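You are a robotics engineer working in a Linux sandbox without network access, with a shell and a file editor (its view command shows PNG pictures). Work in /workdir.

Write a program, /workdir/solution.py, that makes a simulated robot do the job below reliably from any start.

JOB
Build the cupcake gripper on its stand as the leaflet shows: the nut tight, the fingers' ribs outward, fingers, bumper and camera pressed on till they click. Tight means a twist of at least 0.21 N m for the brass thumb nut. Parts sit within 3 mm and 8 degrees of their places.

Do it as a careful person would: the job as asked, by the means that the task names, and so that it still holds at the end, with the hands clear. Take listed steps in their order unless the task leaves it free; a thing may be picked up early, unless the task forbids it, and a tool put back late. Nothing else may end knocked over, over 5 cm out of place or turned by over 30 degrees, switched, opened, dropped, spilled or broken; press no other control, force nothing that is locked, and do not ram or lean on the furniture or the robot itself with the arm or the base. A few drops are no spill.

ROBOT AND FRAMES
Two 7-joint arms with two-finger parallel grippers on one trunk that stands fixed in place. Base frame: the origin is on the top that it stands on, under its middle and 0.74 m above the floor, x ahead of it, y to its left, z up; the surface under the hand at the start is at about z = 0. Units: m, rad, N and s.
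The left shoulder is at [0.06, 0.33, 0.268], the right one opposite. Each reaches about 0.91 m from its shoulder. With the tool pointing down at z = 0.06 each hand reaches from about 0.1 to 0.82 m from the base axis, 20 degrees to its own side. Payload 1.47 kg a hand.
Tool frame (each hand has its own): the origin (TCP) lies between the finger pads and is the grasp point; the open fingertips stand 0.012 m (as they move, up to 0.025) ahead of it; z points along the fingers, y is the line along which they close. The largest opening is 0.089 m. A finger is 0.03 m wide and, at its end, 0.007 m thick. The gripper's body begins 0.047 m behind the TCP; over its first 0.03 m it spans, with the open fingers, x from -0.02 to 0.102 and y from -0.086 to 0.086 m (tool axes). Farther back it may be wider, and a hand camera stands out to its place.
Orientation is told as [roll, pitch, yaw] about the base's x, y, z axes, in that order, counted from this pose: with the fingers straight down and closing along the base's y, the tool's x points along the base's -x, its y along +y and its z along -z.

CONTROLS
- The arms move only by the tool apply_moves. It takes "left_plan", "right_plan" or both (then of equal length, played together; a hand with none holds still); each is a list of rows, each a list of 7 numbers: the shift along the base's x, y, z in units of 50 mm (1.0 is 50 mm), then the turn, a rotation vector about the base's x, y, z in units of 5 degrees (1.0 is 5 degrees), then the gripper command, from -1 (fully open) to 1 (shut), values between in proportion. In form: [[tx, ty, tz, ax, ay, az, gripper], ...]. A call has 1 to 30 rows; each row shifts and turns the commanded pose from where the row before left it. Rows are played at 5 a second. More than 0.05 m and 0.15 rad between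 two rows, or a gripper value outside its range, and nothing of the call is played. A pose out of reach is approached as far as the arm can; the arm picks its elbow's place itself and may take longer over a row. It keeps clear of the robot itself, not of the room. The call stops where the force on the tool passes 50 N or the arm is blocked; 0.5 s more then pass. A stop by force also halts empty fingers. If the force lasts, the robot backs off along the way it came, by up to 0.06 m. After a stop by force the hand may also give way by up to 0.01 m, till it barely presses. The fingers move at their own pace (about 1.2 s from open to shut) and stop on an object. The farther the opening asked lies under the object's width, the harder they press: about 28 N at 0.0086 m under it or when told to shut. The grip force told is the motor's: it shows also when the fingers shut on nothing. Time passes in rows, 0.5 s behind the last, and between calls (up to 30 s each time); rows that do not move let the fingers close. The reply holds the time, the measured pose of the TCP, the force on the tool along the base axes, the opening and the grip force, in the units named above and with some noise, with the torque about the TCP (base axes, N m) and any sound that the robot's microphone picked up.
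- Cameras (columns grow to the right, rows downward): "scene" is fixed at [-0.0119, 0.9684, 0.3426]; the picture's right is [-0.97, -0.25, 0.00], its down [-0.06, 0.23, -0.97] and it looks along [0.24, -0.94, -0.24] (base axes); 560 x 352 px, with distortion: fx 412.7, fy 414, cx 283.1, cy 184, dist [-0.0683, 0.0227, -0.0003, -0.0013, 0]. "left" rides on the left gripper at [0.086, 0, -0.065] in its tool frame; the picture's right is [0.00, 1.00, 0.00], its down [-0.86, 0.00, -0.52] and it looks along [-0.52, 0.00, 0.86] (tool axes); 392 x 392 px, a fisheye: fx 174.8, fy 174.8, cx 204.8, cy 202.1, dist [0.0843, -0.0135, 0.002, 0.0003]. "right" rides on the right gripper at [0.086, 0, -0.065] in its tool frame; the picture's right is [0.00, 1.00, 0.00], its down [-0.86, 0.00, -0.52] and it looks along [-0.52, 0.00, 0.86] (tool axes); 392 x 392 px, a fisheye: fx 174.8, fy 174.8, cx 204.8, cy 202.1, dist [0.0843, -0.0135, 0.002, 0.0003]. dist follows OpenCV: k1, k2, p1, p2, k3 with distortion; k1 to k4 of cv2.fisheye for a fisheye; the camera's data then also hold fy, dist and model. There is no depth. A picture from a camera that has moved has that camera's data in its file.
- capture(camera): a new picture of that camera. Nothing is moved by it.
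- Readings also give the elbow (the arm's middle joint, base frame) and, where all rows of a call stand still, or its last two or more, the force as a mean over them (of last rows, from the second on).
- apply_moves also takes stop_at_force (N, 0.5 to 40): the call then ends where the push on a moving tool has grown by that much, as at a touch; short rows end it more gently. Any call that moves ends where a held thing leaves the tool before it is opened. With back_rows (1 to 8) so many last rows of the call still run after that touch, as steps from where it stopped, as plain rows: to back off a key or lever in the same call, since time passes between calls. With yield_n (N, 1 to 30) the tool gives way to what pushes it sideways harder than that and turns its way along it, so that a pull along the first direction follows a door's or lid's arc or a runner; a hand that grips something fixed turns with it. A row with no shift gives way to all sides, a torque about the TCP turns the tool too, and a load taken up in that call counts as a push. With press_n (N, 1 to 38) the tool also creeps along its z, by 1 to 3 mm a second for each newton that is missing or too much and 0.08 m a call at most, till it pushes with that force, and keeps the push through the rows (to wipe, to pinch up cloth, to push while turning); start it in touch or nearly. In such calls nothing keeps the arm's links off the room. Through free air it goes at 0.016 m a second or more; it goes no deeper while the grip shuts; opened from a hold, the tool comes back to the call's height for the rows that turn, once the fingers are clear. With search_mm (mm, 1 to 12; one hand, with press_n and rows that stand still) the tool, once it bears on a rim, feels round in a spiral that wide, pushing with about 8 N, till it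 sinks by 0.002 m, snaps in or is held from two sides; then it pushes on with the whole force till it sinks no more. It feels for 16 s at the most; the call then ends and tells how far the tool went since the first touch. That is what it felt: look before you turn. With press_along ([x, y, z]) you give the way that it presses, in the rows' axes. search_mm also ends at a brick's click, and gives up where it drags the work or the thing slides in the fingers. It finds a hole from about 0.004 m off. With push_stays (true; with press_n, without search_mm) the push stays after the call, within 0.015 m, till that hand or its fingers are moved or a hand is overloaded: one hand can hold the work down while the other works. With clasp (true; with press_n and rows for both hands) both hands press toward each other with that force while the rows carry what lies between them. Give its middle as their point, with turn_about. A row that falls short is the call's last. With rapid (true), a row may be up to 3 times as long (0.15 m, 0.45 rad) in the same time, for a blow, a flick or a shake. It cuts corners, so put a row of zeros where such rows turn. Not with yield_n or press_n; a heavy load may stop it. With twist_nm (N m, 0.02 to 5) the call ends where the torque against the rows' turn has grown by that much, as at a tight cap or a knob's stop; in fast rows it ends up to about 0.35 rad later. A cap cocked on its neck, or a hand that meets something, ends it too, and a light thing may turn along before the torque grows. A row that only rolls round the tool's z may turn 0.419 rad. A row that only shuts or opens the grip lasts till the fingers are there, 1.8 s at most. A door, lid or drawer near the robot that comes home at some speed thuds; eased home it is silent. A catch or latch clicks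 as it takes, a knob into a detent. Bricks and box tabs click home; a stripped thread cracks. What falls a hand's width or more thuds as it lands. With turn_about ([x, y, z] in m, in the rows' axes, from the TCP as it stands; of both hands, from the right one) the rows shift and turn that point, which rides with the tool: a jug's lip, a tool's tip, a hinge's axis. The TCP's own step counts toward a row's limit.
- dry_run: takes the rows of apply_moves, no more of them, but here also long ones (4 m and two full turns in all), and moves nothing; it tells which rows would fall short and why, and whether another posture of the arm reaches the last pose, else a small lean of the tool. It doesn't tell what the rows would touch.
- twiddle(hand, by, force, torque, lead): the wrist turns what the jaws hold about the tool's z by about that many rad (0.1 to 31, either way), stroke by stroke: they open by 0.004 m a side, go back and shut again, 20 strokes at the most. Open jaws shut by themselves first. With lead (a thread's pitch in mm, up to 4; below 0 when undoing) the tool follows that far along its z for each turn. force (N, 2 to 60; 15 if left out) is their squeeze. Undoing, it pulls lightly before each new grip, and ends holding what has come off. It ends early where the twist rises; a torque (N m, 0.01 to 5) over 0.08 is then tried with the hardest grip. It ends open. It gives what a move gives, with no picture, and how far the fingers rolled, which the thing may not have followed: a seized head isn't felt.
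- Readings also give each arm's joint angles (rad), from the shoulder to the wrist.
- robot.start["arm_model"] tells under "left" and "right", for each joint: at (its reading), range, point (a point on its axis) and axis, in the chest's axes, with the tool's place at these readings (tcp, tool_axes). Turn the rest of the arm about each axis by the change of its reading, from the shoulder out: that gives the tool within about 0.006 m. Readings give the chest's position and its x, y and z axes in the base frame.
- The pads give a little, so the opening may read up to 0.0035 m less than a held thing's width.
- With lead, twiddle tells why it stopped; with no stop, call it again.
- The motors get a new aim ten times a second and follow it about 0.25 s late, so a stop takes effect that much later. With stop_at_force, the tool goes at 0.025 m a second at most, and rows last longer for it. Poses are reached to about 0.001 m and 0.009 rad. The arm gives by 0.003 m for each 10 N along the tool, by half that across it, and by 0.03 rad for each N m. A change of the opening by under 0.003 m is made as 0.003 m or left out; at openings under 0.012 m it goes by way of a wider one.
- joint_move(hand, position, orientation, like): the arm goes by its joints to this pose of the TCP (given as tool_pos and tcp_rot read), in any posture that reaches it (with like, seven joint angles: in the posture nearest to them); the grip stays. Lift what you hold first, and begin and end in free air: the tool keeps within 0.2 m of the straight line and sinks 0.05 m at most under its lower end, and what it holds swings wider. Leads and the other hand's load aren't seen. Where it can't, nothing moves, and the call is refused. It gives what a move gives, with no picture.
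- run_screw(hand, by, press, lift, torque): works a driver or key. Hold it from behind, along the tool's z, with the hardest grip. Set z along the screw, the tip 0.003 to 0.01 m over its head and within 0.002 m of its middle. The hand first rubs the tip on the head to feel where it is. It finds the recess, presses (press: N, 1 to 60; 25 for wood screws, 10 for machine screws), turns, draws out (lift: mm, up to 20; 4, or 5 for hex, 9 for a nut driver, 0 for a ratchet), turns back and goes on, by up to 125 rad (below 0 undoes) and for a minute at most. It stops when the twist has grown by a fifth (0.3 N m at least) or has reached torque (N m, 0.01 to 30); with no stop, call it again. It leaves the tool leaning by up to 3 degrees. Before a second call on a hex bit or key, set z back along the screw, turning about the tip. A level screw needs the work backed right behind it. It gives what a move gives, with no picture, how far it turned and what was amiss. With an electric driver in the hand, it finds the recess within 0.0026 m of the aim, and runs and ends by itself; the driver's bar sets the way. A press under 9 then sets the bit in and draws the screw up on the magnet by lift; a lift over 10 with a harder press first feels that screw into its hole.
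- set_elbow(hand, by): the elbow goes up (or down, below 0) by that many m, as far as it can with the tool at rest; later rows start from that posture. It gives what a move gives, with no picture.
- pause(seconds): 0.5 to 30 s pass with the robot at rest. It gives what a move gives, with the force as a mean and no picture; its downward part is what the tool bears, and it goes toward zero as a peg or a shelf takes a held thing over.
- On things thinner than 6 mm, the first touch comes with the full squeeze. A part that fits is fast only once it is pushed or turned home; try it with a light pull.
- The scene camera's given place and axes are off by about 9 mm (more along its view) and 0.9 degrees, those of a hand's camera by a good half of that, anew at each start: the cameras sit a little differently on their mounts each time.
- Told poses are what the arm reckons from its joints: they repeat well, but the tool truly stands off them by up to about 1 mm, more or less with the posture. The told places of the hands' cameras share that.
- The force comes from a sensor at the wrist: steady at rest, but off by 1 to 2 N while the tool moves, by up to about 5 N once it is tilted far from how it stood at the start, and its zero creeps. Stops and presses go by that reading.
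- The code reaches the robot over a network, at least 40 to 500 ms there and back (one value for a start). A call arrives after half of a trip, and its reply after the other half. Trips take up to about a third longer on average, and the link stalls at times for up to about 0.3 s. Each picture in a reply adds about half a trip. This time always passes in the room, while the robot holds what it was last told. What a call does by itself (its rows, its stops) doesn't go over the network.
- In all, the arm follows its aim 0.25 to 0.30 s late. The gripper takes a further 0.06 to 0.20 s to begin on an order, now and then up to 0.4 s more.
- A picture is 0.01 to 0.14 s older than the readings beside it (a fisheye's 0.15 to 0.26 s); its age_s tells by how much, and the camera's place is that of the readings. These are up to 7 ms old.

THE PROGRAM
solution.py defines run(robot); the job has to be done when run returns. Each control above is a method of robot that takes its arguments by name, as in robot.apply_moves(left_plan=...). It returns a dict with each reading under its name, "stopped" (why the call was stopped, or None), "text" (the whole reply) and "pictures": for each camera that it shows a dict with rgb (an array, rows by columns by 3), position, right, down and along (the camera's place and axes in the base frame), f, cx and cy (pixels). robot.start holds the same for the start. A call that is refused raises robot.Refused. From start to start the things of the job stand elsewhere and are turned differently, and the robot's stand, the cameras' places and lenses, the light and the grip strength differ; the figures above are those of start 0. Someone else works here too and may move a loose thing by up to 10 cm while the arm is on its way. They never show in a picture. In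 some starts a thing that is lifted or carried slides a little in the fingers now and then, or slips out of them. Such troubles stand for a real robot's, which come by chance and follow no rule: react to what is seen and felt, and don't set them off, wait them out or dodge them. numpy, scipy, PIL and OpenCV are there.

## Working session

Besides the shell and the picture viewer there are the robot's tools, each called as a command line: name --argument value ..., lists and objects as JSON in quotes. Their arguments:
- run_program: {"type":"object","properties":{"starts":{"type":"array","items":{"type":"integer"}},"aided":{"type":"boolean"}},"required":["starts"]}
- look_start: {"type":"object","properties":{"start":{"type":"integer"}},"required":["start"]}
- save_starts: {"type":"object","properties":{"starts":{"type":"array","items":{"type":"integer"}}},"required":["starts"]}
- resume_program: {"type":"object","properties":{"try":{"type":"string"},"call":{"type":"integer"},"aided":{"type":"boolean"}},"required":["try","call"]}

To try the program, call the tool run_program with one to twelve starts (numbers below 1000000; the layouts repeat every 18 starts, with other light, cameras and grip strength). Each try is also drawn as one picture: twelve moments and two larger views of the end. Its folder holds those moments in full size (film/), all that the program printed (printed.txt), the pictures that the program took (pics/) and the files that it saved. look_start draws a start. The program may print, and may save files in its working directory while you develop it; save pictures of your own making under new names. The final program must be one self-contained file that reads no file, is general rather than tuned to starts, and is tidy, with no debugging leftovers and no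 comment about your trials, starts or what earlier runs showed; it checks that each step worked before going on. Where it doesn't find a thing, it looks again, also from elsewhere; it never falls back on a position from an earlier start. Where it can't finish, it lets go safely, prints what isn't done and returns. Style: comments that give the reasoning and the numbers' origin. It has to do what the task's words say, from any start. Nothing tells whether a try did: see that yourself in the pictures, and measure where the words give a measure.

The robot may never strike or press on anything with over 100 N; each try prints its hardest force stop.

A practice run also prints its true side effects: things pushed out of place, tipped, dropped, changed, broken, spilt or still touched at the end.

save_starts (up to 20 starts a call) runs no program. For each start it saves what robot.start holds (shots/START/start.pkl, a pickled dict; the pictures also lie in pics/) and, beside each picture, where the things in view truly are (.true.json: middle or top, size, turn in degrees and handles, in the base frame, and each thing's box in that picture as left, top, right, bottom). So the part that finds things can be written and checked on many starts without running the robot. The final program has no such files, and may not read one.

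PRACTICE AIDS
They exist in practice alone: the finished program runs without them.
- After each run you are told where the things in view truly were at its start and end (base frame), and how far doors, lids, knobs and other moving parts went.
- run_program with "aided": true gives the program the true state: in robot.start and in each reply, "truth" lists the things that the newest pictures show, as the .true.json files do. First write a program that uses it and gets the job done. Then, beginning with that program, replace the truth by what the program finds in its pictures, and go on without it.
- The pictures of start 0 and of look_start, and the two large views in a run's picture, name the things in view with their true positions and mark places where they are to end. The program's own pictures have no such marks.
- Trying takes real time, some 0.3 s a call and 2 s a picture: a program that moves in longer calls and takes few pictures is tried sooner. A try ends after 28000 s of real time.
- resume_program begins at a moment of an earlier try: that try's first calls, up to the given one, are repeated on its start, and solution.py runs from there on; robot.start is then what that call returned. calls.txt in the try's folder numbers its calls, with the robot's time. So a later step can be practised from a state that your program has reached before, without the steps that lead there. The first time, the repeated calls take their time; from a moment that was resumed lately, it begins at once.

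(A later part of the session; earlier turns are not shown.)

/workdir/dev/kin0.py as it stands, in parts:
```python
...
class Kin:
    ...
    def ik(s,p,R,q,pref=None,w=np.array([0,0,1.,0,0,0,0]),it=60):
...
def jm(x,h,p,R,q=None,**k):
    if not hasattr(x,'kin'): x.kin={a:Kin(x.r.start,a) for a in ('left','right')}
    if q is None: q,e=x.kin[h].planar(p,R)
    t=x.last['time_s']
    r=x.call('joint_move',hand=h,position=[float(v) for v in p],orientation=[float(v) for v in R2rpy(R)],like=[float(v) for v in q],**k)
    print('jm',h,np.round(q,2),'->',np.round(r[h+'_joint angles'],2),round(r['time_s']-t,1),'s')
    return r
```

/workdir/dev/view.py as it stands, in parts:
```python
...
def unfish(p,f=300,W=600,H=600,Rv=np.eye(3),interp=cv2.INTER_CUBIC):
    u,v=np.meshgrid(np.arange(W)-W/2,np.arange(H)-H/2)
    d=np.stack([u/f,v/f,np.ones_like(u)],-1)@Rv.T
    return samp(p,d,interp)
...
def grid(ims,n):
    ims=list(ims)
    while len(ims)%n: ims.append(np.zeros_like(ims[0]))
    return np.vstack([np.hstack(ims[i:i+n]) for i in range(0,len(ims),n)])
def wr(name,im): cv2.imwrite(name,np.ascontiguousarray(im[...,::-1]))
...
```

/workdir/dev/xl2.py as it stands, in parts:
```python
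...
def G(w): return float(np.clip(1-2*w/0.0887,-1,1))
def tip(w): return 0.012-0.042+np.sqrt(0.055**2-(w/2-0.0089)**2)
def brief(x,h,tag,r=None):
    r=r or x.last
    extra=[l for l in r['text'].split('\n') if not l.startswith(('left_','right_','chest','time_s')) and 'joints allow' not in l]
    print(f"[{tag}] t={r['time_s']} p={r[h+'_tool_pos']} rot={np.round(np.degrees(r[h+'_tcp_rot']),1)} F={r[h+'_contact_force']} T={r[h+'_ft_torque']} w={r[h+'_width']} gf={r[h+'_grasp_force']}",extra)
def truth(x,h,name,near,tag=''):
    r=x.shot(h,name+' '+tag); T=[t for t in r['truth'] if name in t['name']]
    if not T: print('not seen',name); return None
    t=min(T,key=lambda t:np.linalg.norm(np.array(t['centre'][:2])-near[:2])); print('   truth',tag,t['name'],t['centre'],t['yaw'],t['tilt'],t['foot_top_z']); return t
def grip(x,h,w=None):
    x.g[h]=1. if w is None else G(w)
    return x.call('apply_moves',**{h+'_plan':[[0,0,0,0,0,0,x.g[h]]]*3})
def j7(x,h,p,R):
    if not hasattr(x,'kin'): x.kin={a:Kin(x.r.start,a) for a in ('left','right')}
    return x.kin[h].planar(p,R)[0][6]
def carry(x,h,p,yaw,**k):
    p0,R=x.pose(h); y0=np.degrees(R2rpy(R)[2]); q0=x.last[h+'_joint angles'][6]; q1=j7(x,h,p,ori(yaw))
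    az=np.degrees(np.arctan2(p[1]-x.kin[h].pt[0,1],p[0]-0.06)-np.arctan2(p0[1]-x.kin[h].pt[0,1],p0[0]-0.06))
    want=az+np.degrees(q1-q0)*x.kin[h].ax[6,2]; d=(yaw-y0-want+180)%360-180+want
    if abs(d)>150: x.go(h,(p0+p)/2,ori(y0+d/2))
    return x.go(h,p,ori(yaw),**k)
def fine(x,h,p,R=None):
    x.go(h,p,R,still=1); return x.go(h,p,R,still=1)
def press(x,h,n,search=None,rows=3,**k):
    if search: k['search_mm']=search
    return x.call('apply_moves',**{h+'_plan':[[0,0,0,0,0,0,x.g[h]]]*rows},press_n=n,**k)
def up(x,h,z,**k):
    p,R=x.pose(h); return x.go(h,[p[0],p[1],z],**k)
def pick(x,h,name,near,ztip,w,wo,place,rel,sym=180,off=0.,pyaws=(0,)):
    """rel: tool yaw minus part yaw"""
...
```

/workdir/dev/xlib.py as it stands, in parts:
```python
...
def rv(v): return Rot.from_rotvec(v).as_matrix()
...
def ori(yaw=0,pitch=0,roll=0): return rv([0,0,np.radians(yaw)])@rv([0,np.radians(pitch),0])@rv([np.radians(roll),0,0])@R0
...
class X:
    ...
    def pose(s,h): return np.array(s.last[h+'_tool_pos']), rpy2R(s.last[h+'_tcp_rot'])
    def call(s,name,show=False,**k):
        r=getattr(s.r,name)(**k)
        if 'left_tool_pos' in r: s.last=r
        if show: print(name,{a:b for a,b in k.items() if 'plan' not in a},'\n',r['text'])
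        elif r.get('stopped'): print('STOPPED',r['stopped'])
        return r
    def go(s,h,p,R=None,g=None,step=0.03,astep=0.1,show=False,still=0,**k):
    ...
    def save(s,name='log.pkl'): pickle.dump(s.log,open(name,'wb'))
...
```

resume_program --try "006_start0" --call 81 --aided true

```text
start 0: the program ran to its end; ended at 260 s after 55 calls; force stops 0; side effects: grip nut is still touched; picture: runs/007_start0/film.png
truly, at the start (base frame, m): orange cross hub middle [0.393, 0.222, 0.008], turned 82.0 degrees; white finger mount middle [0.118, 0.465, 0.019], turned -123.0 degrees; white finger mount middle [0.351, 0.345, 0.019], turned 111.0 degrees; white finger mount middle [0.454, 0.088, 0.019], turned 90.0 degrees; white finger mount middle [0.196, 0.14, 0.019], turned 57.0 degrees; red clamp disc middle [0.116, -0.035, 0.005], turned -21.0 degrees; brass thumb nut middle [0.506, -0.17, 0.008], turned 98.0 degrees; green palm bumper middle [0.423, -0.167, 0.009], turned 175.0 degrees; black camera middle [0.429, -0.019, 0.012], turned -115.0 degrees; blue finger middle [0.129, 0.041, 0.011], turned -88.0 degrees; blue finger middle [0.351, -0.359, 0.011], turned 60.0 degrees; blue finger middle [0.33, -0.051, 0.011], turned -160.0 degrees; blue finger middle [0.216, -0.102, 0.011], turned 107.0 degrees; cupcake gripper leaflet middle [0.608, 0.083, 0.133], turned -90.0 degrees; parts board middle [0.25, 0.305, 0.008], turned -90.0 degrees
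truly, at the end (base frame, m): orange cross hub middle [0.34, 0.07, 0.074], turned 89.0 degrees; white finger mount middle [0.118, 0.465, 0.019], turned -123.0 degrees; white finger mount middle [0.34, 0.111, 0.087], turned 90.0 degrees; white finger mount middle [0.381, 0.07, 0.087], turned 0.0 degrees; white finger mount middle [0.299, 0.071, 0.087], turned 179.0 degrees; red clamp disc middle [0.116, -0.035, 0.005], turned -21.0 degrees; brass thumb nut middle [0.34, 0.07, 0.111], turned -135.0 degrees; green palm bumper middle [0.423, -0.167, 0.009], turned 175.0 degrees; black camera middle [0.429, -0.019, 0.012], turned -115.0 degrees; blue finger middle [0.129, 0.041, 0.011], turned -88.0 degrees; blue finger middle [0.351, -0.359, 0.011], turned 60.0 degrees; blue finger middle [0.33, -0.051, 0.011], turned -160.0 degrees; blue finger middle [0.216, -0.102, 0.011], turned 107.0 degrees; cupcake gripper leaflet middle [0.608, 0.083, 0.133], turned -90.0 degrees; parts board middle [0.25, 0.305, 0.008], turned -90.0 degrees
3] rot=[ 0.1 -0.4 -0.1] F=[0.0, 1.0, -0.3] T=[-0.17, 0.0, 0.01] w=0.0 gf=16.2 []
   truth gripped red clamp disc [0.116, -0.035, 0.005] -21.0 0 [0.0, 0.009]
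[above] t=211.8 p=[0.3403, 0.0706, 0.1473] rot=[   0.2    0.  -135.4] F=[0.1, 0.9, -0.3] T=[-0.14, 0.02, 0.0] w=0.0 gf=16.0 []
   truth above red clamp disc [0.116, -0.035, 0.005] -21.0 0 [0.0, 0.009]
STOPPED stopped in row 1 (right hand): the force on the tool changed by as much as was asked; the commanded pose now lies on the row's line, as far along as the tool got
[down] t=213.2 p=[0.3408, 0.0713, 0.1475] rot=[   0.2    0.  -135.4] F=[0.1, 1.2, 0.5] T=[-0.16, 0.03, 0.0] w=0.0 gf=16.0 ["stopped in row 1 (right hand): the force on the tool changed by as much as was asked; the commanded pose now lies on the row's line, as far along as the tool got"]
   truth down red clamp disc [0.116, -0.035, 0.005] -21.0 0 [0.0, 0.009]
[search] t=231.0 p=[0.3389, 0.075, 0.1473] rot=[   0.3    0.  -135.4] F=[0.0, -1.7, 5.0] T=[-0.21, 0.04, 0.0] w=0.0 gf=16.3 ['the right tool went since the first touch: [-0.0016, 0.0042, 0.0]']
   truth searched red clamp disc [0.116, -0.035, 0.005] -21.0 0 [0.0, 0.009]
   truth released red clamp disc [0.116, -0.035, 0.005] -21.0 0 [0.0, 0.009]
jm right [ 0.34  0.04  0.    2.07  0.    1.02 -0.18] -> [ 0.35  0.04 -0.    2.07  0.    1.03 -0.18] 2.8 s
   truth  brass thumb nut [0.506, -0.17, 0.008] 98.0 0 [0.0, 0.016]
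[at grasp] t=245.4 p=[0.5061, -0.1699, 0.0289] rot=[-1.00e-01  0.00e+00 -1.72e+02] F=[0.5, 0.6, -0.2] T=[-0.11, 0.07, 0.01] w=0.0495 gf=0.0 []
[gripped] t=247.4 p=[0.5061, -0.17, 0.029] rot=[-1.00e-01  0.00e+00 -1.72e+02] F=[0.3, 0.6, 0.1] T=[-0.12, 0.06, 0.0] w=0.0295 gf=27.5 []
   truth gripped brass thumb nut [0.506, -0.17, 0.008] 98.0 0 [0.0, 0.016]
[above] t=256.9 p=[0.3404, 0.0696, 0.1545] rot=[  0.    0.  -45.1] F=[0.3, 0.7, -0.7] T=[-0.11, 0.05, 0.0] w=0.0295 gf=28.0 []
   truth above brass thumb nut [0.341, 0.07, 0.134] -135.0 0 [0.126, 0.142]
STOPPED stopped in row 2 (right hand): the force on the tool changed by as much as was asked; the commanded pose now lies on the row's line, as far along as the tool got
[down] t=259.2 p=[0.3397, 0.07, 0.1326] rot=[ -0.1  -0.1 -45.1] F=[0.0, 0.5, 0.3] T=[-0.16, 0.02, 0.0] w=0.0295 gf=27.8 ["stopped in row 2 (right hand): the force on the tool changed by as much as was asked; the commanded pose now lies on the row's line, as far along as the tool got"]
   truth down brass thumb nut [0.34, 0.07, 0.111] -135.0 0 [0.103, 0.119]
```

```bash
cd /workdir; head -16 runs/007_start0/printed.txt | cut -c1-330; sed -n 17,30p runs/007_start0/calls.txt; head -3 runs/007_start0/calls.txt; wc -l runs/007_start0/calls.txt
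```

```text
jm left [-0.08 -0.34 -0.    2.47  0.    1.02 -0.6 ] -> [-0.06 -0.34 -0.01  2.47 -0.    1.01 -0.6 ] 2.3 s
   truth  white finger mount [0.418, 0.357, 0.019] 107.0 0 [0.0, 0.038]
[at grasp] t=168.3 p=[0.4172, 0.3602, 0.0412] rot=[-1.000e-01 -1.000e-01  1.069e+02] F=[0.1, -0.6, 0.3] T=[0.1, 0.03, -0.01] w=0.05 gf=0.1 []
[gripped] t=170.3 p=[0.4176, 0.3591, 0.0412] rot=[-1.000e-01 -1.000e-01  1.073e+02] F=[0.3, -0.5, 0.4] T=[0.08, 0.03, 0.0] w=0.024 gf=27.4 []
   truth gripped white finger mount [0.418, 0.356, 0.019] 107.0 0 [0.0, 0.038]
[above] t=177.1 p=[0.3395, 0.1134, 0.1248] rot=[ 0.   0.  89.6] F=[0.1, -0.4, -0.1] T=[0.08, 0.02, 0.0] w=0.024 gf=28.2 []
   truth above white finger mount [0.339, 0.111, 0.103] 90.0 0 [0.083, 0.122]
STOPPED stopped in row 1 (left hand): the force on the tool changed by as much as was asked; the commanded pose now lies on the row's line, as far along as the tool got
[down] t=179.1 p=[0.3407, 0.1143, 0.1093] rot=[ 0.   0.  89.6] F=[0.0, -0.3, 1.1] T=[0.13, 0.03, 0.0] w=0.024 gf=27.9 ["stopped in row 1 (left hand): the force on the tool changed by as much as was asked; the commanded pose now lies on the row's line, as far along as the tool got"]
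   truth down white finger mount [0.34, 0.111, 0.087] 90.0 0 [0.068, 0.106]
   truth released white finger mount [0.34, 0.111, 0.087] 90.0 0 [0.068, 0.106]
jm left [-0.96 -0.5  -0.    2.16  0.    1.48 -0.96] -> [-0.94 -0.5  -0.01  2.16 -0.01  1.48 -0.96] 2.7 s
jm right [ 1.38 -0.57 -0.    2.64  0.    1.07  0.86] -> [ 1.34 -0.57  0.04  2.64  0.02  1.07  0.84] 3.4 s
   truth  red clamp disc [0.116, -0.035, 0.005] -21.0 0 [0.0, 0.009]
[at grasp] t=199.7 p=[0.117, -0.0353, 0.0363] rot=[ 0.1 -0.4 -0.1] F=[0.1, 0.9, -0.3] T=[-0.16, 0.0, 0.01] w=0.0747 gf=0.0 ["right hand out of reach, approached as far as the arm can: row 1 (row 1: the arm would meet the robot's body; short by 0.014 m and 0.0 rad)"]
[gripped] t=202.0 p=[0.117, -0.0353, 0.0363] rot=[ 0.1 -0.4 -0.1] F=[0.0, 1.0, -0.3] T=[-0.17, 0.0, 0.01] w=0.0 gf=16.2 []
17 42.7 s apply_moves
18 42.9 s capture
19 45.1 s apply_moves
20 46.6 s apply_moves
21 46.7 s capture
22 48.5 s joint_move
23 50.5 s apply_moves
24 50.7 s capture
25 53.0 s apply_moves
26 54.7 s apply_moves
27 55.8 s apply_moves
28 58.0 s apply_moves
29 58.1 s capture
30 59.7 s apply_moves
1 2.8 s joint_move
2 6.2 s joint_move
3 7.5 s apply_moves
136 runs/007_start0/calls.txt
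```

```bash
cd /workdir; grep -n joint_move runs/007_start0/calls.txt | tail -5; cat > dev/pre.py <<'EOF'
def setup(robot,n=0):
    x=X(robot); x.last=robot.pause(seconds=0.5)
    if 'arm_model' not in robot.start: robot.start.update({k:v for k,v in pickle.load(open(f'/workdir/shots/{n}/start.pkl','rb')).items() if k in('arm_model','chest position')})
    for h in x.g: x.g[h]=1. if x.last[h+'_grasp_force']>5 else G(x.last[h+'_width'])
    return x
EOF
cat > dev/e7.py <<'EOF'
def run(robot):
    x=setup(robot); h='right'
    yp=pick(x,h,'disc',[0.116,-0.035],0.001,0.056,0.075,S,21-150,360,0,(-135+129,-45+129))
    up(x,h,0.16); carry(x,h,np.array([*S,0.16]),yp); fine(x,h,[*S,0.148],ori(yp)); brief(x,h,'above'); truth(x,h,'disc',S,'above')
    x.go(h,[*S,0.11],stop_at_force=4); brief(x,h,'down'); truth(x,h,'disc',S,'down')
    if x.pose(h)[0][2]>0.135: press(x,h,5,4); brief(x,h,'search'); truth(x,h,'disc',S,'searched')
    grip(x,h,0.066); up(x,h,0.25); truth(x,h,'disc',S,'released')
    yp=pick(x,h,'nut',[0.506,-0.17],0.005,0.028,0.05,S,0,90,0,(-135,-45))
    up(x,h,0.16); carry(x,h,np.array([*S,0.16]),yp); fine(x,h,[*S,0.155],ori(yp)); brief(x,h,'above'); truth(x,h,'nut',S,'above')
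    x.go(h,[*S,0.12],stop_at_force=4); brief(x,h,'down'); truth(x,h,'nut',S,'down')
    for i in range(4):
        r=x.call('twiddle',hand=h,by=12.,force=15,torque=0.3,lead=1.25); brief(x,h,'twiddle'); print(r[h+'_joint angles']); truth(x,h,'nut',S,'twiddled')
        if r['stopped']: break
    x.save()
EOF
cat dev/xlib.py dev/kin0.py dev/xl2.py dev/pre.py dev/e7.py > solution.py
```

```text
62:62 126.8 s joint_move
83:83 161.0 s joint_move
101:101 185.6 s joint_move
102:102 189.0 s joint_move
122:122 238.7 s joint_move
```

resume_program --try "007_start0" --call 101 --aided true

```text
start 0: the program ran to its end; ended at 256 s after 36 calls; force stops 0; side effects: none; picture: runs/008_start0/film.png
truly, at the start (base frame, m): orange cross hub middle [0.393, 0.222, 0.008], turned 82.0 degrees; white finger mount middle [0.118, 0.465, 0.019], turned -123.0 degrees; white finger mount middle [0.351, 0.345, 0.019], turned 111.0 degrees; white finger mount middle [0.454, 0.088, 0.019], turned 90.0 degrees; white finger mount middle [0.196, 0.14, 0.019], turned 57.0 degrees; red clamp disc middle [0.116, -0.035, 0.005], turned -21.0 degrees; brass thumb nut middle [0.506, -0.17, 0.008], turned 98.0 degrees; green palm bumper middle [0.423, -0.167, 0.009], turned 175.0 degrees; black camera middle [0.429, -0.019, 0.012], turned -115.0 degrees; blue finger middle [0.129, 0.041, 0.011], turned -88.0 degrees; blue finger middle [0.351, -0.359, 0.011], turned 60.0 degrees; blue finger middle [0.33, -0.051, 0.011], turned -160.0 degrees; blue finger middle [0.216, -0.102, 0.011], turned 107.0 degrees; cupcake gripper leaflet middle [0.608, 0.083, 0.133], turned -90.0 degrees; parts board middle [0.25, 0.305, 0.008], turned -90.0 degrees
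truly, at the end (base frame, m): orange cross hub middle [0.34, 0.07, 0.074], turned 89.0 degrees; white finger mount middle [0.118, 0.465, 0.019], turned -123.0 degrees; white finger mount middle [0.34, 0.111, 0.087], turned 90.0 degrees; white finger mount middle [0.381, 0.07, 0.087], turned 0.0 degrees; white finger mount middle [0.299, 0.071, 0.087], turned 179.0 degrees; red clamp disc middle [0.34, 0.07, 0.092], turned -8.0 degrees; brass thumb nut middle [0.34, 0.07, 0.111], turned -6.0 degrees; green palm bumper middle [0.423, -0.167, 0.009], turned 175.0 degrees; black camera middle [0.429, -0.019, 0.012], turned -115.0 degrees; blue finger middle [0.129, 0.041, 0.011], turned -88.0 degrees; blue finger middle [0.351, -0.359, 0.011], turned 60.0 degrees; blue finger middle [0.33, -0.051, 0.011], turned -160.0 degrees; blue finger middle [0.216, -0.102, 0.011], turned 107.0 degrees; cupcake gripper leaflet middle [0.608, 0.083, 0.133], turned -90.0 degrees; parts board middle [0.25, 0.305, 0.008], turned -90.0 degrees
clamp disc [0.115, -0.035, 0.005] -21.0 0 [0.0, 0.009]
[above] t=205.1 p=[0.3397, 0.0704, 0.1482] rot=[-1.000e-01  1.000e-01 -1.354e+02] F=[0.3, 0.8, -0.6] T=[-0.14, 0.05, 0.01] w=0.0555 gf=27.2 []
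   truth above red clamp disc [0.339, 0.07, 0.13] -6.0 1 [0.126, 0.135]
STOPPED stopped in row 2 (right hand): the force on the tool changed by as much as was asked; the commanded pose now lies on the row's line, as far along as the tool got
[down] t=207.8 p=[0.3408, 0.0711, 0.1187] rot=[  -0.2    0.3 -135.4] F=[0.1, 0.6, 0.2] T=[-0.12, 0.02, 0.01] w=0.0555 gf=26.8 ["stopped in row 2 (right hand): the force on the tool changed by as much as was asked; the commanded pose now lies on the row's line, as far along as the tool got"]
   truth down red clamp disc [0.34, 0.071, 0.101] -7.0 1 [0.096, 0.106]
   truth released red clamp disc [0.34, 0.07, 0.092] -8.0 0 [0.087, 0.096]
jm right [ 0.34  0.04  0.    2.07  0.    1.02 -0.18] -> [ 0.41  0.04 -0.07  2.07  0.01  1.03 -0.19] 2.3 s
   truth  brass thumb nut [0.506, -0.17, 0.008] 98.0 0 [0.0, 0.016]
[at grasp] t=220.6 p=[0.506, -0.1704, 0.0309] rot=[   0.2    0.  -172.2] F=[0.1, 0.8, -0.2] T=[-0.13, 0.01, 0.0] w=0.0495 gf=0.1 []
[gripped] t=222.5 p=[0.5061, -0.1703, 0.0309] rot=[ 1.000e-01  0.000e+00 -1.722e+02] F=[0.1, 0.6, 0.2] T=[-0.07, 0.03, 0.0] w=0.0295 gf=28.1 []
   truth gripped brass thumb nut [0.506, -0.17, 0.008] 98.0 0 [0.0, 0.016]
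[above] t=232.1 p=[0.3401, 0.069, 0.1547] rot=[ -0.2  -0.1 -44.9] F=[0.3, 0.9, -0.9] T=[-0.15, 0.04, 0.01] w=0.0295 gf=27.8 []
   truth above brass thumb nut [0.34, 0.069, 0.132] -135.0 0 [0.124, 0.14]
STOPPED stopped in row 1 (right hand): the force on the tool changed by as much as was asked; the commanded pose now lies on the row's line, as far along as the tool got
[down] t=233.6 p=[0.3402, 0.0696, 0.1534] rot=[ -0.1   0.  -44.9] F=[-0.3, 1.5, -1.2] T=[-0.09, 0.02, 0.0] w=0.0295 gf=27.5 ["stopped in row 1 (right hand): the force on the tool changed by as much as was asked; the commanded pose now lies on the row's line, as far along as the tool got"]
   truth down brass thumb nut [0.34, 0.07, 0.13] -135.0 0 [0.122, 0.139]
STOPPED the grip shut on nothing
[twiddle] t=256.0 p=[0.3397, 0.0689, 0.1511] rot=[ -0.3   0.3 -95.1] F=[0.3, 0.8, 0.0] T=[-0.12, 0.05, 0.01] w=0.0 gf=22.6 ['fingers rolled: 4.014', 'strokes: 2', 'stopped: the grip shut on nothing']
[0.595, 0.155, 0.374, 2.098, -0.063, 0.897, -0.478]
   truth twiddled brass thumb nut [0.34, 0.07, 0.111] -6.0 0 [0.103, 0.119]
```

```bash
cd /workdir; head -16 runs/008_start0/printed.txt | cut -c1-330; tail -1 runs/008_start0/calls.txt
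```

```text
jm right [ 1.38 -0.57 -0.    2.64  0.    1.07  0.86] -> [ 1.34 -0.57  0.04  2.64  0.02  1.07  0.83] 3.5 s
   truth  red clamp disc [0.116, -0.035, 0.005] -21.0 0 [0.0, 0.009]
[at grasp] t=196.3 p=[0.1162, -0.0348, 0.0223] rot=[-4.000e-01  1.000e-01 -1.504e+02] F=[0.1, 0.8, -0.3] T=[-0.12, 0.02, 0.0] w=0.0747 gf=0.1 []
[gripped] t=198.2 p=[0.1162, -0.0347, 0.0224] rot=[-5.000e-01  1.000e-01 -1.504e+02] F=[0.2, 0.8, -0.4] T=[-0.11, 0.04, 0.0] w=0.0555 gf=27.4 []
   truth gripped red clamp disc [0.115, -0.035, 0.005] -21.0 0 [0.0, 0.009]
[above] t=205.1 p=[0.3397, 0.0704, 0.1482] rot=[-1.000e-01  1.000e-01 -1.354e+02] F=[0.3, 0.8, -0.6] T=[-0.14, 0.05, 0.01] w=0.0555 gf=27.2 []
   truth above red clamp disc [0.339, 0.07, 0.13] -6.0 1 [0.126, 0.135]
STOPPED stopped in row 2 (right hand): the force on the tool changed by as much as was asked; the commanded pose now lies on the row's line, as far along as the tool got
[down] t=207.8 p=[0.3408, 0.0711, 0.1187] rot=[  -0.2    0.3 -135.4] F=[0.1, 0.6, 0.2] T=[-0.12, 0.02, 0.01] w=0.0555 gf=26.8 ["stopped in row 2 (right hand): the force on the tool changed by as much as was asked; the commanded pose now lies on the row's line, as far along as the tool got"]
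   truth down red clamp disc [0.34, 0.071, 0.101] -7.0 1 [0.096, 0.106]
   truth released red clamp disc [0.34, 0.07, 0.092] -8.0 0 [0.087, 0.096]
jm right [ 0.34  0.04  0.    2.07  0.    1.02 -0.18] -> [ 0.41  0.04 -0.07  2.07  0.01  1.03 -0.19] 2.3 s
   truth  brass thumb nut [0.506, -0.17, 0.008] 98.0 0 [0.0, 0.016]
[at grasp] t=220.6 p=[0.506, -0.1704, 0.0309] rot=[   0.2    0.  -172.2] F=[0.1, 0.8, -0.2] T=[-0.13, 0.01, 0.0] w=0.0495 gf=0.1 []
[gripped] t=222.5 p=[0.5061, -0.1703, 0.0309] rot=[ 1.000e-01  0.000e+00 -1.722e+02] F=[0.1, 0.6, 0.2] T=[-0.07, 0.03, 0.0] w=0.0295 gf=28.1 []
   truth gripped brass thumb nut [0.506, -0.17, 0.008] 98.0 0 [0.0, 0.016]
137 256.2 s capture
```

```bash
cd /workdir; cat > dev/e8.py <<'EOF'
def run(robot):
    x=setup(robot); h='right'
    grip(x,h,0.042); fine(x,h,[*S,0.1325],ori(-90))
    for i in range(5):
        r=x.call('twiddle',hand=h,by=12.,force=15,torque=0.3,lead=1.25); brief(x,h,'twiddle'); print(r[h+'_joint angles']); truth(x,h,'nut',S,'twiddled')
        if r['stopped']: break
    grip(x,h); brief(x,h,'grip'); p,R=x.pose(h)
    r=x.call('apply_moves',right_plan=[[0,0,0,0,0,-0.2,1]]*15,twist_nm=0.3); brief(x,h,'twist'); truth(x,h,'nut',S,'twisted')
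    r=x.call('pause',seconds=0.5); brief(x,h,'pause')
    grip(x,h,0.045); up(x,h,0.22); truth(x,h,'nut',S,'done'); truth(x,h,'hub',S,'done')
    yp=pick(x,h,'bumper',[0.423,-0.167],0.004,0.032,0.05,S,0,90,0,(-135,-45))
    up(x,h,0.16); carry(x,h,np.array([*S,0.16]),yp); fine(x,h,[*S,0.155],ori(yp)); brief(x,h,'above'); truth(x,h,'bumper',S,'above')
    x.go(h,[*S,0.12],stop_at_force=4); brief(x,h,'down'); truth(x,h,'bumper',S,'down')
    press(x,h,20,4); brief(x,h,'search'); truth(x,h,'bumper',S,'searched')
    x.go(h,x.pose(h)[0]+[0,0,0.005],stop_at_force=4); brief(x,h,'pull'); truth(x,h,'bumper',S,'pulled')
    grip(x,h,0.045); up(x,h,0.22); truth(x,h,'bumper',S,'done')
    x.save()
EOF
cat dev/xlib.py dev/kin0.py dev/xl2.py dev/pre.py dev/e8.py > solution.py
```

```text
(no output)
```

resume_program --try "008_start0" --call 137 --aided true

```text
start 0: the program ran to its end; ended at 446 s after 40 calls; force stops 0; side effects: none; picture: runs/009_start0/film.png
truly, at the start (base frame, m): orange cross hub middle [0.393, 0.222, 0.008], turned 82.0 degrees; white finger mount middle [0.118, 0.465, 0.019], turned -123.0 degrees; white finger mount middle [0.351, 0.345, 0.019], turned 111.0 degrees; white finger mount middle [0.454, 0.088, 0.019], turned 90.0 degrees; white finger mount middle [0.196, 0.14, 0.019], turned 57.0 degrees; red clamp disc middle [0.116, -0.035, 0.005], turned -21.0 degrees; brass thumb nut middle [0.506, -0.17, 0.008], turned 98.0 degrees; green palm bumper middle [0.423, -0.167, 0.009], turned 175.0 degrees; black camera middle [0.429, -0.019, 0.012], turned -115.0 degrees; blue finger middle [0.129, 0.041, 0.011], turned -88.0 degrees; blue finger middle [0.351, -0.359, 0.011], turned 60.0 degrees; blue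 finger middle [0.33, -0.051, 0.011], turned -160.0 degrees; blue finger middle [0.216, -0.102, 0.011], turned 107.0 degrees; cupcake gripper leaflet middle [0.608, 0.083, 0.133], turned -90.0 degrees; parts board middle [0.25, 0.305, 0.008], turned -90.0 degrees
truly, at the end (base frame, m): orange cross hub middle [0.34, 0.07, 0.074], turned 89.0 degrees; white finger mount middle [0.118, 0.465, 0.019], turned -123.0 degrees; white finger mount middle [0.341, 0.112, 0.087], turned 90.0 degrees; white finger mount middle [0.381, 0.07, 0.087], turned 0.0 degrees; white finger mount middle [0.298, 0.07, 0.087], turned 179.0 degrees; red clamp disc middle [0.34, 0.07, 0.091], turned -17.0 degrees; brass thumb nut middle [0.34, 0.07, 0.104], turned -174.0 degrees; green palm bumper middle [0.34, 0.07, 0.123], turned -134.0 degrees; black camera middle [0.429, -0.019, 0.012], turned -115.0 degrees; blue finger middle [0.129, 0.041, 0.011], turned -88.0 degrees; blue finger middle [0.351, -0.359, 0.011], turned 60.0 degrees; blue finger middle [0.33, -0.051, 0.011], turned -160.0 degrees; blue finger middle [0.216, -0.102, 0.011], turned 107.0 degrees; cupcake gripper leaflet middle [0.608, 0.083, 0.133], turned -90.0 degrees; parts board middle [0.25, 0.305, 0.008], turned -90.0 degrees
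 89.0 0 [0.066, 0.081]
jm right [ 0.42 -0.21 -0.    2.34  0.    1.   -0.1 ] -> [ 0.41 -0.21  0.01  2.35  0.    1.   -0.1 ] 2.0 s
   truth  green palm bumper [0.423, -0.167, 0.009] 175.0 0 [0.0, 0.017]
[at grasp] t=421.4 p=[0.4228, -0.1667, 0.0282] rot=[ 0.000e+00 -1.000e-01  1.751e+02] F=[0.3, 0.5, -0.1] T=[-0.06, 0.04, 0.0] w=0.0495 gf=0.0 []
[gripped] t=423.3 p=[0.4234, -0.1665, 0.0285] rot=[-1.000e-01  3.000e-01  1.751e+02] F=[0.3, 0.6, 0.0] T=[-0.08, 0.03, 0.0] w=0.032 gf=27.5 []
   truth gripped green palm bumper [0.424, -0.166, 0.009] 175.0 0 [0.0, 0.017]
[above] t=430.1 p=[0.3398, 0.0704, 0.1551] rot=[-2.000e-01  1.000e-01 -1.352e+02] F=[0.4, 0.7, -0.4] T=[-0.09, 0.06, 0.0] w=0.032 gf=28.0 []
   truth above green palm bumper [0.34, 0.07, 0.135] -135.0 0 [0.127, 0.144]
STOPPED stopped in row 2 (right hand): the force on the tool changed by as much as was asked; the commanded pose now lies on the row's line, as far along as the tool got
[down] t=432.0 p=[0.34, 0.0705, 0.1438] rot=[-1.00e-01  0.00e+00 -1.35e+02] F=[0.3, 0.4, 0.2] T=[-0.07, 0.08, 0.0] w=0.032 gf=28.2 ["stopped in row 2 (right hand): the force on the tool changed by as much as was asked; the commanded pose now lies on the row's line, as far along as the tool got"]
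   truth down green palm bumper [0.34, 0.071, 0.124] -135.0 0 [0.116, 0.133]
STOPPED stopped in row 3 (right hand): it sank and bears again, or is held from two sides; the commanded pose is now the measured one
[search] t=440.5 p=[0.3401, 0.07, 0.1397] rot=[  -0.8    1.4 -135. ] F=[0.8, 1.1, -0.8] T=[-0.04, 0.05, -0.02] w=0.032 gf=28.3 ['the right tool went since the first touch: [0.0, -0.0007, -0.0039]', 'heard: snap', 'stopped in row 3 (right hand): it sank and bears again, or is held from two sides; the commanded pose is now the measured one']
   truth searched green palm bumper [0.34, 0.07, 0.123] -134.0 0 [0.114, 0.131]
STOPPED stopped in row 1 (right hand): the force on the tool changed by as much as was asked; the commanded pose now lies on the row's line, as far along as the tool got
[pull] t=441.9 p=[0.3401, 0.07, 0.1397] rot=[  -0.8    1.4 -135. ] F=[0.4, 0.8, -0.6] T=[-0.12, 0.06, 0.01] w=0.032 gf=27.7 ["stopped in row 1 (right hand): the force on the tool changed by as much as was asked; the commanded pose now lies on the row's line, as far along as the tool got"]
   truth pulled green palm bumper [0.34, 0.07, 0.123] -134.0 0 [0.114, 0.131]
   truth done green palm bumper [0.34, 0.07, 0.123] -134.0 0 [0.114, 0.131]
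```

```bash
cd /workdir; head -22 runs/009_start0/printed.txt | cut -c1-400; tail -1 runs/009_start0/calls.txt
```

```text
[twiddle] t=326.9 p=[0.3397, 0.0702, 0.1305] rot=[7.000e-01 1.000e-01 1.222e+02] F=[0.2, 0.8, -0.4] T=[-0.12, 0.03, 0.0] w=0.0445 gf=0.0 ['fingers rolled: 12.008', 'strokes: 5']
[0.728, 0.195, 0.241, 2.101, -0.058, 0.864, 2.011]
   truth twiddled brass thumb nut [0.34, 0.07, 0.107] -68.0 0 [0.099, 0.115]
[twiddle] t=377.7 p=[0.3395, 0.0703, 0.1273] rot=[  0.8  -0.6 154.3] F=[0.6, 0.5, 0.0] T=[-0.07, 0.09, 0.0] w=0.0447 gf=0.0 ['fingers rolled: 12.008', 'strokes: 5']
[0.665, 0.206, 0.304, 2.101, -0.072, 0.862, 1.459]
   truth twiddled brass thumb nut [0.34, 0.07, 0.104] -26.0 0 [0.096, 0.112]
STOPPED the twist at the wrist rose to the torque asked for
[twiddle] t=403.9 p=[0.3401, 0.0701, 0.1266] rot=[-1.000e-01 -1.000e+00 -1.385e+02] F=[0.1, 0.6, 0.0] T=[-0.08, 0.02, 0.0] w=0.0428 gf=0.1 ['fingers rolled: 2.67', 'strokes: 3', 'stopped: the twist at the wrist rose to the torque asked for']
[0.548, 0.218, 0.426, 2.1, -0.11, 0.864, 0.314]
   truth twiddled brass thumb nut [0.34, 0.07, 0.104] -174.0 0 [0.096, 0.112]
[grip] t=406.1 p=[0.3401, 0.0701, 0.1266] rot=[-1.000e-01 -1.100e+00 -1.385e+02] F=[0.2, 0.8, -0.2] T=[-0.11, 0.01, -0.01] w=0.0285 gf=27.8 []
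STOPPED stopped in row 3 (right hand): the torque grew by the amount asked; the commanded pose is now the measured one
[twist] t=407.2 p=[0.3401, 0.0701, 0.1266] rot=[   0.    -1.  -139.2] F=[-0.1, 0.7, -0.1] T=[-0.1, 0.0, -0.12] w=0.0285 gf=28.0 ['stopped in row 3 (right hand): the torque grew by the amount asked; the commanded pose is now the measured one']
   truth twisted brass thumb nut [0.34, 0.07, 0.104] -174.0 0 [0.096, 0.112]
[pause] t=408.7 p=[0.3401, 0.0701, 0.1266] rot=[   0.   -1. -139.] F=[0.0, 0.6, -0.1] T=[-0.1, -0.01, -0.07] w=0.0285 gf=28.1 []
   truth done brass thumb nut [0.34, 0.07, 0.104] -174.0 0 [0.096, 0.112]
   truth done orange cross hub [0.34, 0.07, 0.074] 89.0 0 [0.066, 0.081]
jm right [ 0.42 -0.21 -0.    2.34  0.    1.   -0.1 ] -> [ 0.41 -0.21  0.01  2.35  0.    1.   -0.1 ] 2.0 s
   truth  green palm bumper [0.423, -0.167, 0.009] 175.0 0 [0.0, 0.017]
[at grasp] t=421.4 p=[0.4228, -0.1667, 0.0282] rot=[ 0.000e+00 -1.000e-01  1.751e+02] F=[0.3, 0.5, -0.1] T=[-0.06, 0.04, 0.0] w=0.0495 gf=0.0 []
[gripped] t=423.3 p=[0.4234, -0.1665, 0.0285] rot=[-1.000e-01  3.000e-01  1.751e+02] F=[0.3, 0.6, 0.0] T=[-0.08, 0.03, 0.0] w=0.032 gf=27.5 []
   truth gripped green palm bumper [0.424, -0.166, 0.009] 175.0 0 [0.0, 0.017]
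177 445.4 s capture
```

```bash
cd /workdir; cat > dev/e9.py <<'EOF'
def best(x,h,p,R):
    K=x.kin[h]; az=np.arctan2(p[1]-K.pt[0,1],p[0]-K.pt[0,0])*K.ax[0,2]
    seeds=np.array([[az,0.2,0,1.6,a,1.2,j] for j in (-2,0,2) for a in (-1,0,1)])
    q,e=K.ik(np.array(p),R,seeds,pref=np.zeros(7)); ok=(e<1e-3)&(q>K.lo+.1).all(1)&(q<K.hi-.1).all(1)
    return q[np.argmin(~ok*10+np.abs(q[:,4]))]
def standup(x,h,o,Rp,th,sg,w,rad,spot,name,du=0.):
    u=-Rp[:,2]; W=np.array([0,0,1.]); th=np.radians(th)
    z=u*np.sin(th)-W*np.cos(th); xx=sg*(u*np.cos(th)+W*np.sin(th)); R=np.c_[xx,np.cross(z,xx),z]
    T=np.array([o[0],o[1],0.0015+0.015*np.sin(th)])-u*(0.0015+du+0.015*np.cos(th)); p=T-tip(w)*z
    pre=p+[0,0,0.15]; jm(x,h,pre,R,best(x,h,pre,R)); grip(x,h,0.05); truth(x,h,name,o,'before')
    x.go(h,p+[0,0,0.02],R); fine(x,h,p,R); brief(x,h,'at'); grip(x,h); brief(x,h,'grip'); truth(x,h,name,o,'gripped')
    Rg=R.T@Rp; pg=R.T@(o-p)
    x.go(h,p+[0,0,0.06],R); R2=rv(np.cross(Rp[:,2],W)*np.pi/2)@R; p2=np.array([*spot,0])-R2@pg
    x.go(h,p2+[0,0,0.06],R2); brief(x,h,'turned'); truth(x,h,name,o,'turned'); print(x.last[h+'_joint angles'])
    x.go(h,p2+[0,0,0.008],R2); x.go(h,p2-[0,0,0.003],R2,stop_at_force=3); brief(x,h,'set'); truth(x,h,name,o,'set')
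    grip(x,h,0.055); x.go(h,p2-0.05*R2[:,2]); up(x,h,0.2); truth(x,h,name,o,'left')
def run(robot):
    x=setup(robot); h='right'; j7(x,h,[.3,-.3,.2],ori(0))
    t=truth(x,h,'finger',[0.351,-0.359]); a=np.radians(60); A=np.array([np.cos(a),np.sin(a),0]); B=np.array([-np.sin(a),np.cos(a),0])
    o=np.array([0.351,-0.359,0.012])+0.0025*A+0.039*B
    standup(x,h,o,np.c_[A,[0,0,1],-B],35,-1,0.024,0.012,[0.36,-0.33],'finger')
    P=S+0.044*np.array([-1,0])
    yp=pick(x,h,'finger',[0.36,-0.33],0.03,0.02,0.05,P,0,180,0.0025,(180,))
    up(x,h,0.2); carry(x,h,np.array([*P,0.2]),yp); fine(x,h,[*P,0.17],ori(yp)); brief(x,h,'above'); truth(x,h,'finger',P,'above')
    x.go(h,[*P,0.14],stop_at_force=4); brief(x,h,'down'); truth(x,h,'finger',P,'down')
    press(x,h,20); brief(x,h,'press'); truth(x,h,'finger',P,'pressed')
    x.save()
EOF
cat dev/xlib.py dev/kin0.py dev/xl2.py dev/pre.py dev/e9.py > solution.py
```

```text
(no output)
```

resume_program --try "009_start0" --call 177 --aided true

```text
start 0: the program ran to its end; ended at 502 s after 37 calls; force stops 0; side effects: grip mount3 is still touched; picture: runs/010_start0/film.png
truly, at the start (base frame, m): orange cross hub middle [0.393, 0.222, 0.008], turned 82.0 degrees; white finger mount middle [0.118, 0.465, 0.019], turned -123.0 degrees; white finger mount middle [0.351, 0.345, 0.019], turned 111.0 degrees; white finger mount middle [0.454, 0.088, 0.019], turned 90.0 degrees; white finger mount middle [0.196, 0.14, 0.019], turned 57.0 degrees; red clamp disc middle [0.116, -0.035, 0.005], turned -21.0 degrees; brass thumb nut middle [0.506, -0.17, 0.008], turned 98.0 degrees; green palm bumper middle [0.423, -0.167, 0.009], turned 175.0 degrees; black camera middle [0.429, -0.019, 0.012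], turned -115.0 degrees; blue finger middle [0.129, 0.041, 0.011], turned -88.0 degrees; blue finger middle [0.351, -0.359, 0.011], turned 60.0 degrees; blue finger middle [0.33, -0.051, 0.011], turned -160.0 degrees; blue finger middle [0.216, -0.102, 0.011], turned 107.0 degrees; cupcake gripper leaflet middle [0.608, 0.083, 0.133], turned -90.0 degrees; parts board middle [0.25, 0.305, 0.008], turned -90.0 degrees
truly, at the end (base frame, m): orange cross hub middle [0.34, 0.07, 0.074], turned 89.0 degrees; white finger mount middle [0.118, 0.465, 0.019], turned -123.0 degrees; white finger mount middle [0.341, 0.112, 0.087], turned 90.0 degrees; white finger mount middle [0.381, 0.07, 0.087], turned 0.0 degrees; white finger mount middle [0.298, 0.07, 0.087], turned 179.0 degrees; red clamp disc middle [0.34, 0.07, 0.091], turned -17.0 degrees; brass thumb nut middle [0.34, 0.07, 0.104], turned -174.0 degrees; green palm bumper middle [0.34, 0.07, 0.123], turned -134.0 degrees; black camera middle [0.429, -0.019, 0.012], turned -115.0 degrees; blue finger middle [0.129, 0.041, 0.011], turned -88.0 degrees; blue finger middle [0.335, -0.374, 0.013], turned 60.0 degrees; blue finger middle [0.33, -0.051, 0.011], turned -160.0 degrees; blue finger middle [0.216, -0.102, 0.011], turned 107.0 degrees; parts board middle [0.25, 0.305, 0.008], turned -90.0 degrees; cupcake gripper leaflet middle [0.608, 0.083, 0.133], turned -90.0 degrees
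 -0.08 -0.    2.28  0.17  1.53  0.24] -> [-0.21 -0.08 -0.02  2.28  0.17  1.53  0.24] 2.2 s
   truth before blue finger [0.351, -0.359, 0.011] 60.0 92 [-0.002, 0.024]
[at] t=454.7 p=[0.3423, -0.351, 0.0305] rot=[  0.3 -35.3 150.2] F=[0.7, 0.7, -0.1] T=[-0.08, 0.12, 0.09] w=0.05 gf=0.0 []
[grip] t=456.6 p=[0.3426, -0.3511, 0.0305] rot=[  0.3 -35.4 150.2] F=[0.4, 0.8, 2.4] T=[-0.04, 0.18, 0.11] w=0.018 gf=28.6 []
   truth gripped blue finger [0.352, -0.358, 0.012] 61.0 91 [-0.001, 0.024]
[turned] t=463.0 p=[0.3447, -0.3214, 0.0886] rot=[-1.000e-01  5.500e+01  1.499e+02] F=[0.3, 0.4, -0.6] T=[-0.06, -0.04, -0.05] w=0.018 gf=27.8 []
   truth turned blue finger [0.361, -0.332, 0.1] 60.0 1 [0.061, 0.139]
[0.086, -0.525, 0.379, 3.15, -1.766, 0.588, 2.615]
STOPPED stopped in row 1 (right hand): the force on the tool changed by as much as was asked; the commanded pose now lies on the row's line, as far along as the tool got
[set] t=465.9 p=[0.3442, -0.3207, 0.0275] rot=[-1.000e-01  5.500e+01  1.499e+02] F=[0.3, 0.6, 0.3] T=[-0.04, -0.05, -0.05] w=0.018 gf=28.4 ["stopped in row 1 (right hand): the force on the tool changed by as much as was asked; the commanded pose now lies on the row's line, as far along as the tool got"]
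   truth set blue finger [0.361, -0.331, 0.039] 60.0 0 [0.0, 0.078]
   truth left blue finger [0.36, -0.331, 0.039] 60.0 0 [0.0, 0.078]
jm right [ 0.   -0.57 -0.    2.64  0.    1.07 -0.52] -> [ 0.01 -0.57 -0.01  2.64 -0.    1.07 -0.52] 5.1 s
   truth  blue finger [0.335, -0.374, 0.013] 60.0 88 [-0.003, 0.029]
[at grasp] t=486.1 p=[0.3357, -0.3721, 0.0551] rot=[-0.2 -0.4 60. ] F=[0.5, 0.6, -0.3] T=[-0.09, 0.09, -0.01] w=0.05 gf=0.1 []
[gripped] t=488.3 p=[0.3358, -0.3721, 0.0551] rot=[-0.2 -0.4 60. ] F=[0.7, 0.7, -0.1] T=[-0.1, 0.11, -0.01] w=0.0 gf=22.0 []
   truth gripped blue finger [0.335, -0.374, 0.013] 60.0 88 [-0.003, 0.029]
[above] t=497.8 p=[0.2966, 0.0705, 0.1699] rot=[ -0.3  -0.2 179.9] F=[0.8, 0.6, -0.2] T=[-0.1, 0.12, -0.01] w=0.0 gf=21.2 []
   truth above white finger mount [0.298, 0.07, 0.087] 179.0 0 [0.068, 0.106]
[down] t=499.9 p=[0.2954, 0.0701, 0.1402] rot=[ -0.2  -0.2 179.9] F=[0.4, 0.6, -0.1] T=[-0.08, 0.07, -0.01] w=0.0 gf=21.8 []
   truth down white finger mount [0.298, 0.07, 0.087] 179.0 0 [0.068, 0.106]
[press] t=501.6 p=[0.2964, 0.0702, 0.1298] rot=[-1.000e-01  1.000e-01  1.799e+02] F=[-2.7, -7.0, 18.9] T=[-0.33, 0.12, -0.03] w=0.0 gf=21.4 []
   truth pressed white finger mount [0.298, 0.07, 0.087] 179.0 0 [0.068, 0.106]
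```

```bash
cd /workdir; head -16 runs/010_start0/printed.txt | cut -c1-300; tail -1 runs/010_start0/calls.txt
```

```text
   truth  blue finger [0.351, -0.359, 0.011] 60.0 92 [-0.002, 0.024]
jm right [-0.22 -0.08 -0.    2.28  0.17  1.53  0.24] -> [-0.21 -0.08 -0.02  2.28  0.17  1.53  0.24] 2.2 s
   truth before blue finger [0.351, -0.359, 0.011] 60.0 92 [-0.002, 0.024]
[at] t=454.7 p=[0.3423, -0.351, 0.0305] rot=[  0.3 -35.3 150.2] F=[0.7, 0.7, -0.1] T=[-0.08, 0.12, 0.09] w=0.05 gf=0.0 []
[grip] t=456.6 p=[0.3426, -0.3511, 0.0305] rot=[  0.3 -35.4 150.2] F=[0.4, 0.8, 2.4] T=[-0.04, 0.18, 0.11] w=0.018 gf=28.6 []
   truth gripped blue finger [0.352, -0.358, 0.012] 61.0 91 [-0.001, 0.024]
[turned] t=463.0 p=[0.3447, -0.3214, 0.0886] rot=[-1.000e-01  5.500e+01  1.499e+02] F=[0.3, 0.4, -0.6] T=[-0.06, -0.04, -0.05] w=0.018 gf=27.8 []
   truth turned blue finger [0.361, -0.332, 0.1] 60.0 1 [0.061, 0.139]
[0.086, -0.525, 0.379, 3.15, -1.766, 0.588, 2.615]
STOPPED stopped in row 1 (right hand): the force on the tool changed by as much as was asked; the commanded pose now lies on the row's line, as far along as the tool got
[set] t=465.9 p=[0.3442, -0.3207, 0.0275] rot=[-1.000e-01  5.500e+01  1.499e+02] F=[0.3, 0.6, 0.3] T=[-0.04, -0.05, -0.05] w=0.018 gf=28.4 ["stopped in row 1 (right hand): the force on the tool changed by as much as was asked; the commanded pose now lies on the row's line, as far along as the tool g
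   truth set blue finger [0.361, -0.331, 0.039] 60.0 0 [0.0, 0.078]
   truth left blue finger [0.36, -0.331, 0.039] 60.0 0 [0.0, 0.078]
jm right [ 0.   -0.57 -0.    2.64  0.    1.07 -0.52] -> [ 0.01 -0.57 -0.01  2.64 -0.    1.07 -0.52] 5.1 s
   truth  blue finger [0.335, -0.374, 0.013] 60.0 88 [-0.003, 0.029]
[at grasp] t=486.1 p=[0.3357, -0.3721, 0.0551] rot=[-0.2 -0.4 60. ] F=[0.5, 0.6, -0.3] T=[-0.09, 0.09, -0.01] w=0.05 gf=0.1 []
214 501.8 s capture
```

```bash
cd /workdir; python3 -c "
import sys; sys.path.insert(0,'dev')
from view import *
from xlib import rv
L=pickle.load(open('runs/010_start0/log.pkl','rb'))
ims=[unfish(L[i][1],f=520,W=380,H=380,Rv=rv([-0.3,0,0]))[::-1,::-1] for i in (2,3,4,5,6)]
L=pickle.load(open('runs/009_start0/log.pkl','rb'))
ims+=[unfish(L[i][1],f=520,W=380,H=380,Rv=rv([-0.25,0,0]))[::-1,::-1] for i in (0,3,7,8,10)]
wr('tmp/a.png',grid(ims,5))
"; ls runs/010_start0/film; sed -n 190,200p runs/010_start0/calls.txt
```

```text
00_276s.png
01_327s.png
02_327s.png
03_378s.png
04_404s.png
05_425s.png
06_425s.png
07_449s.png
08_475s.png
09_502s.png
10_502s.png
11_502s.png
190 463.2 s capture
191 464.4 s apply_moves
192 465.9 s apply_moves
193 466.1 s capture
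194 468.1 s apply_moves
195 469.2 s apply_moves
196 470.1 s apply_moves
197 470.4 s capture
198 475.2 s joint_move
199 476.7 s apply_moves
200 476.9 s capture
```

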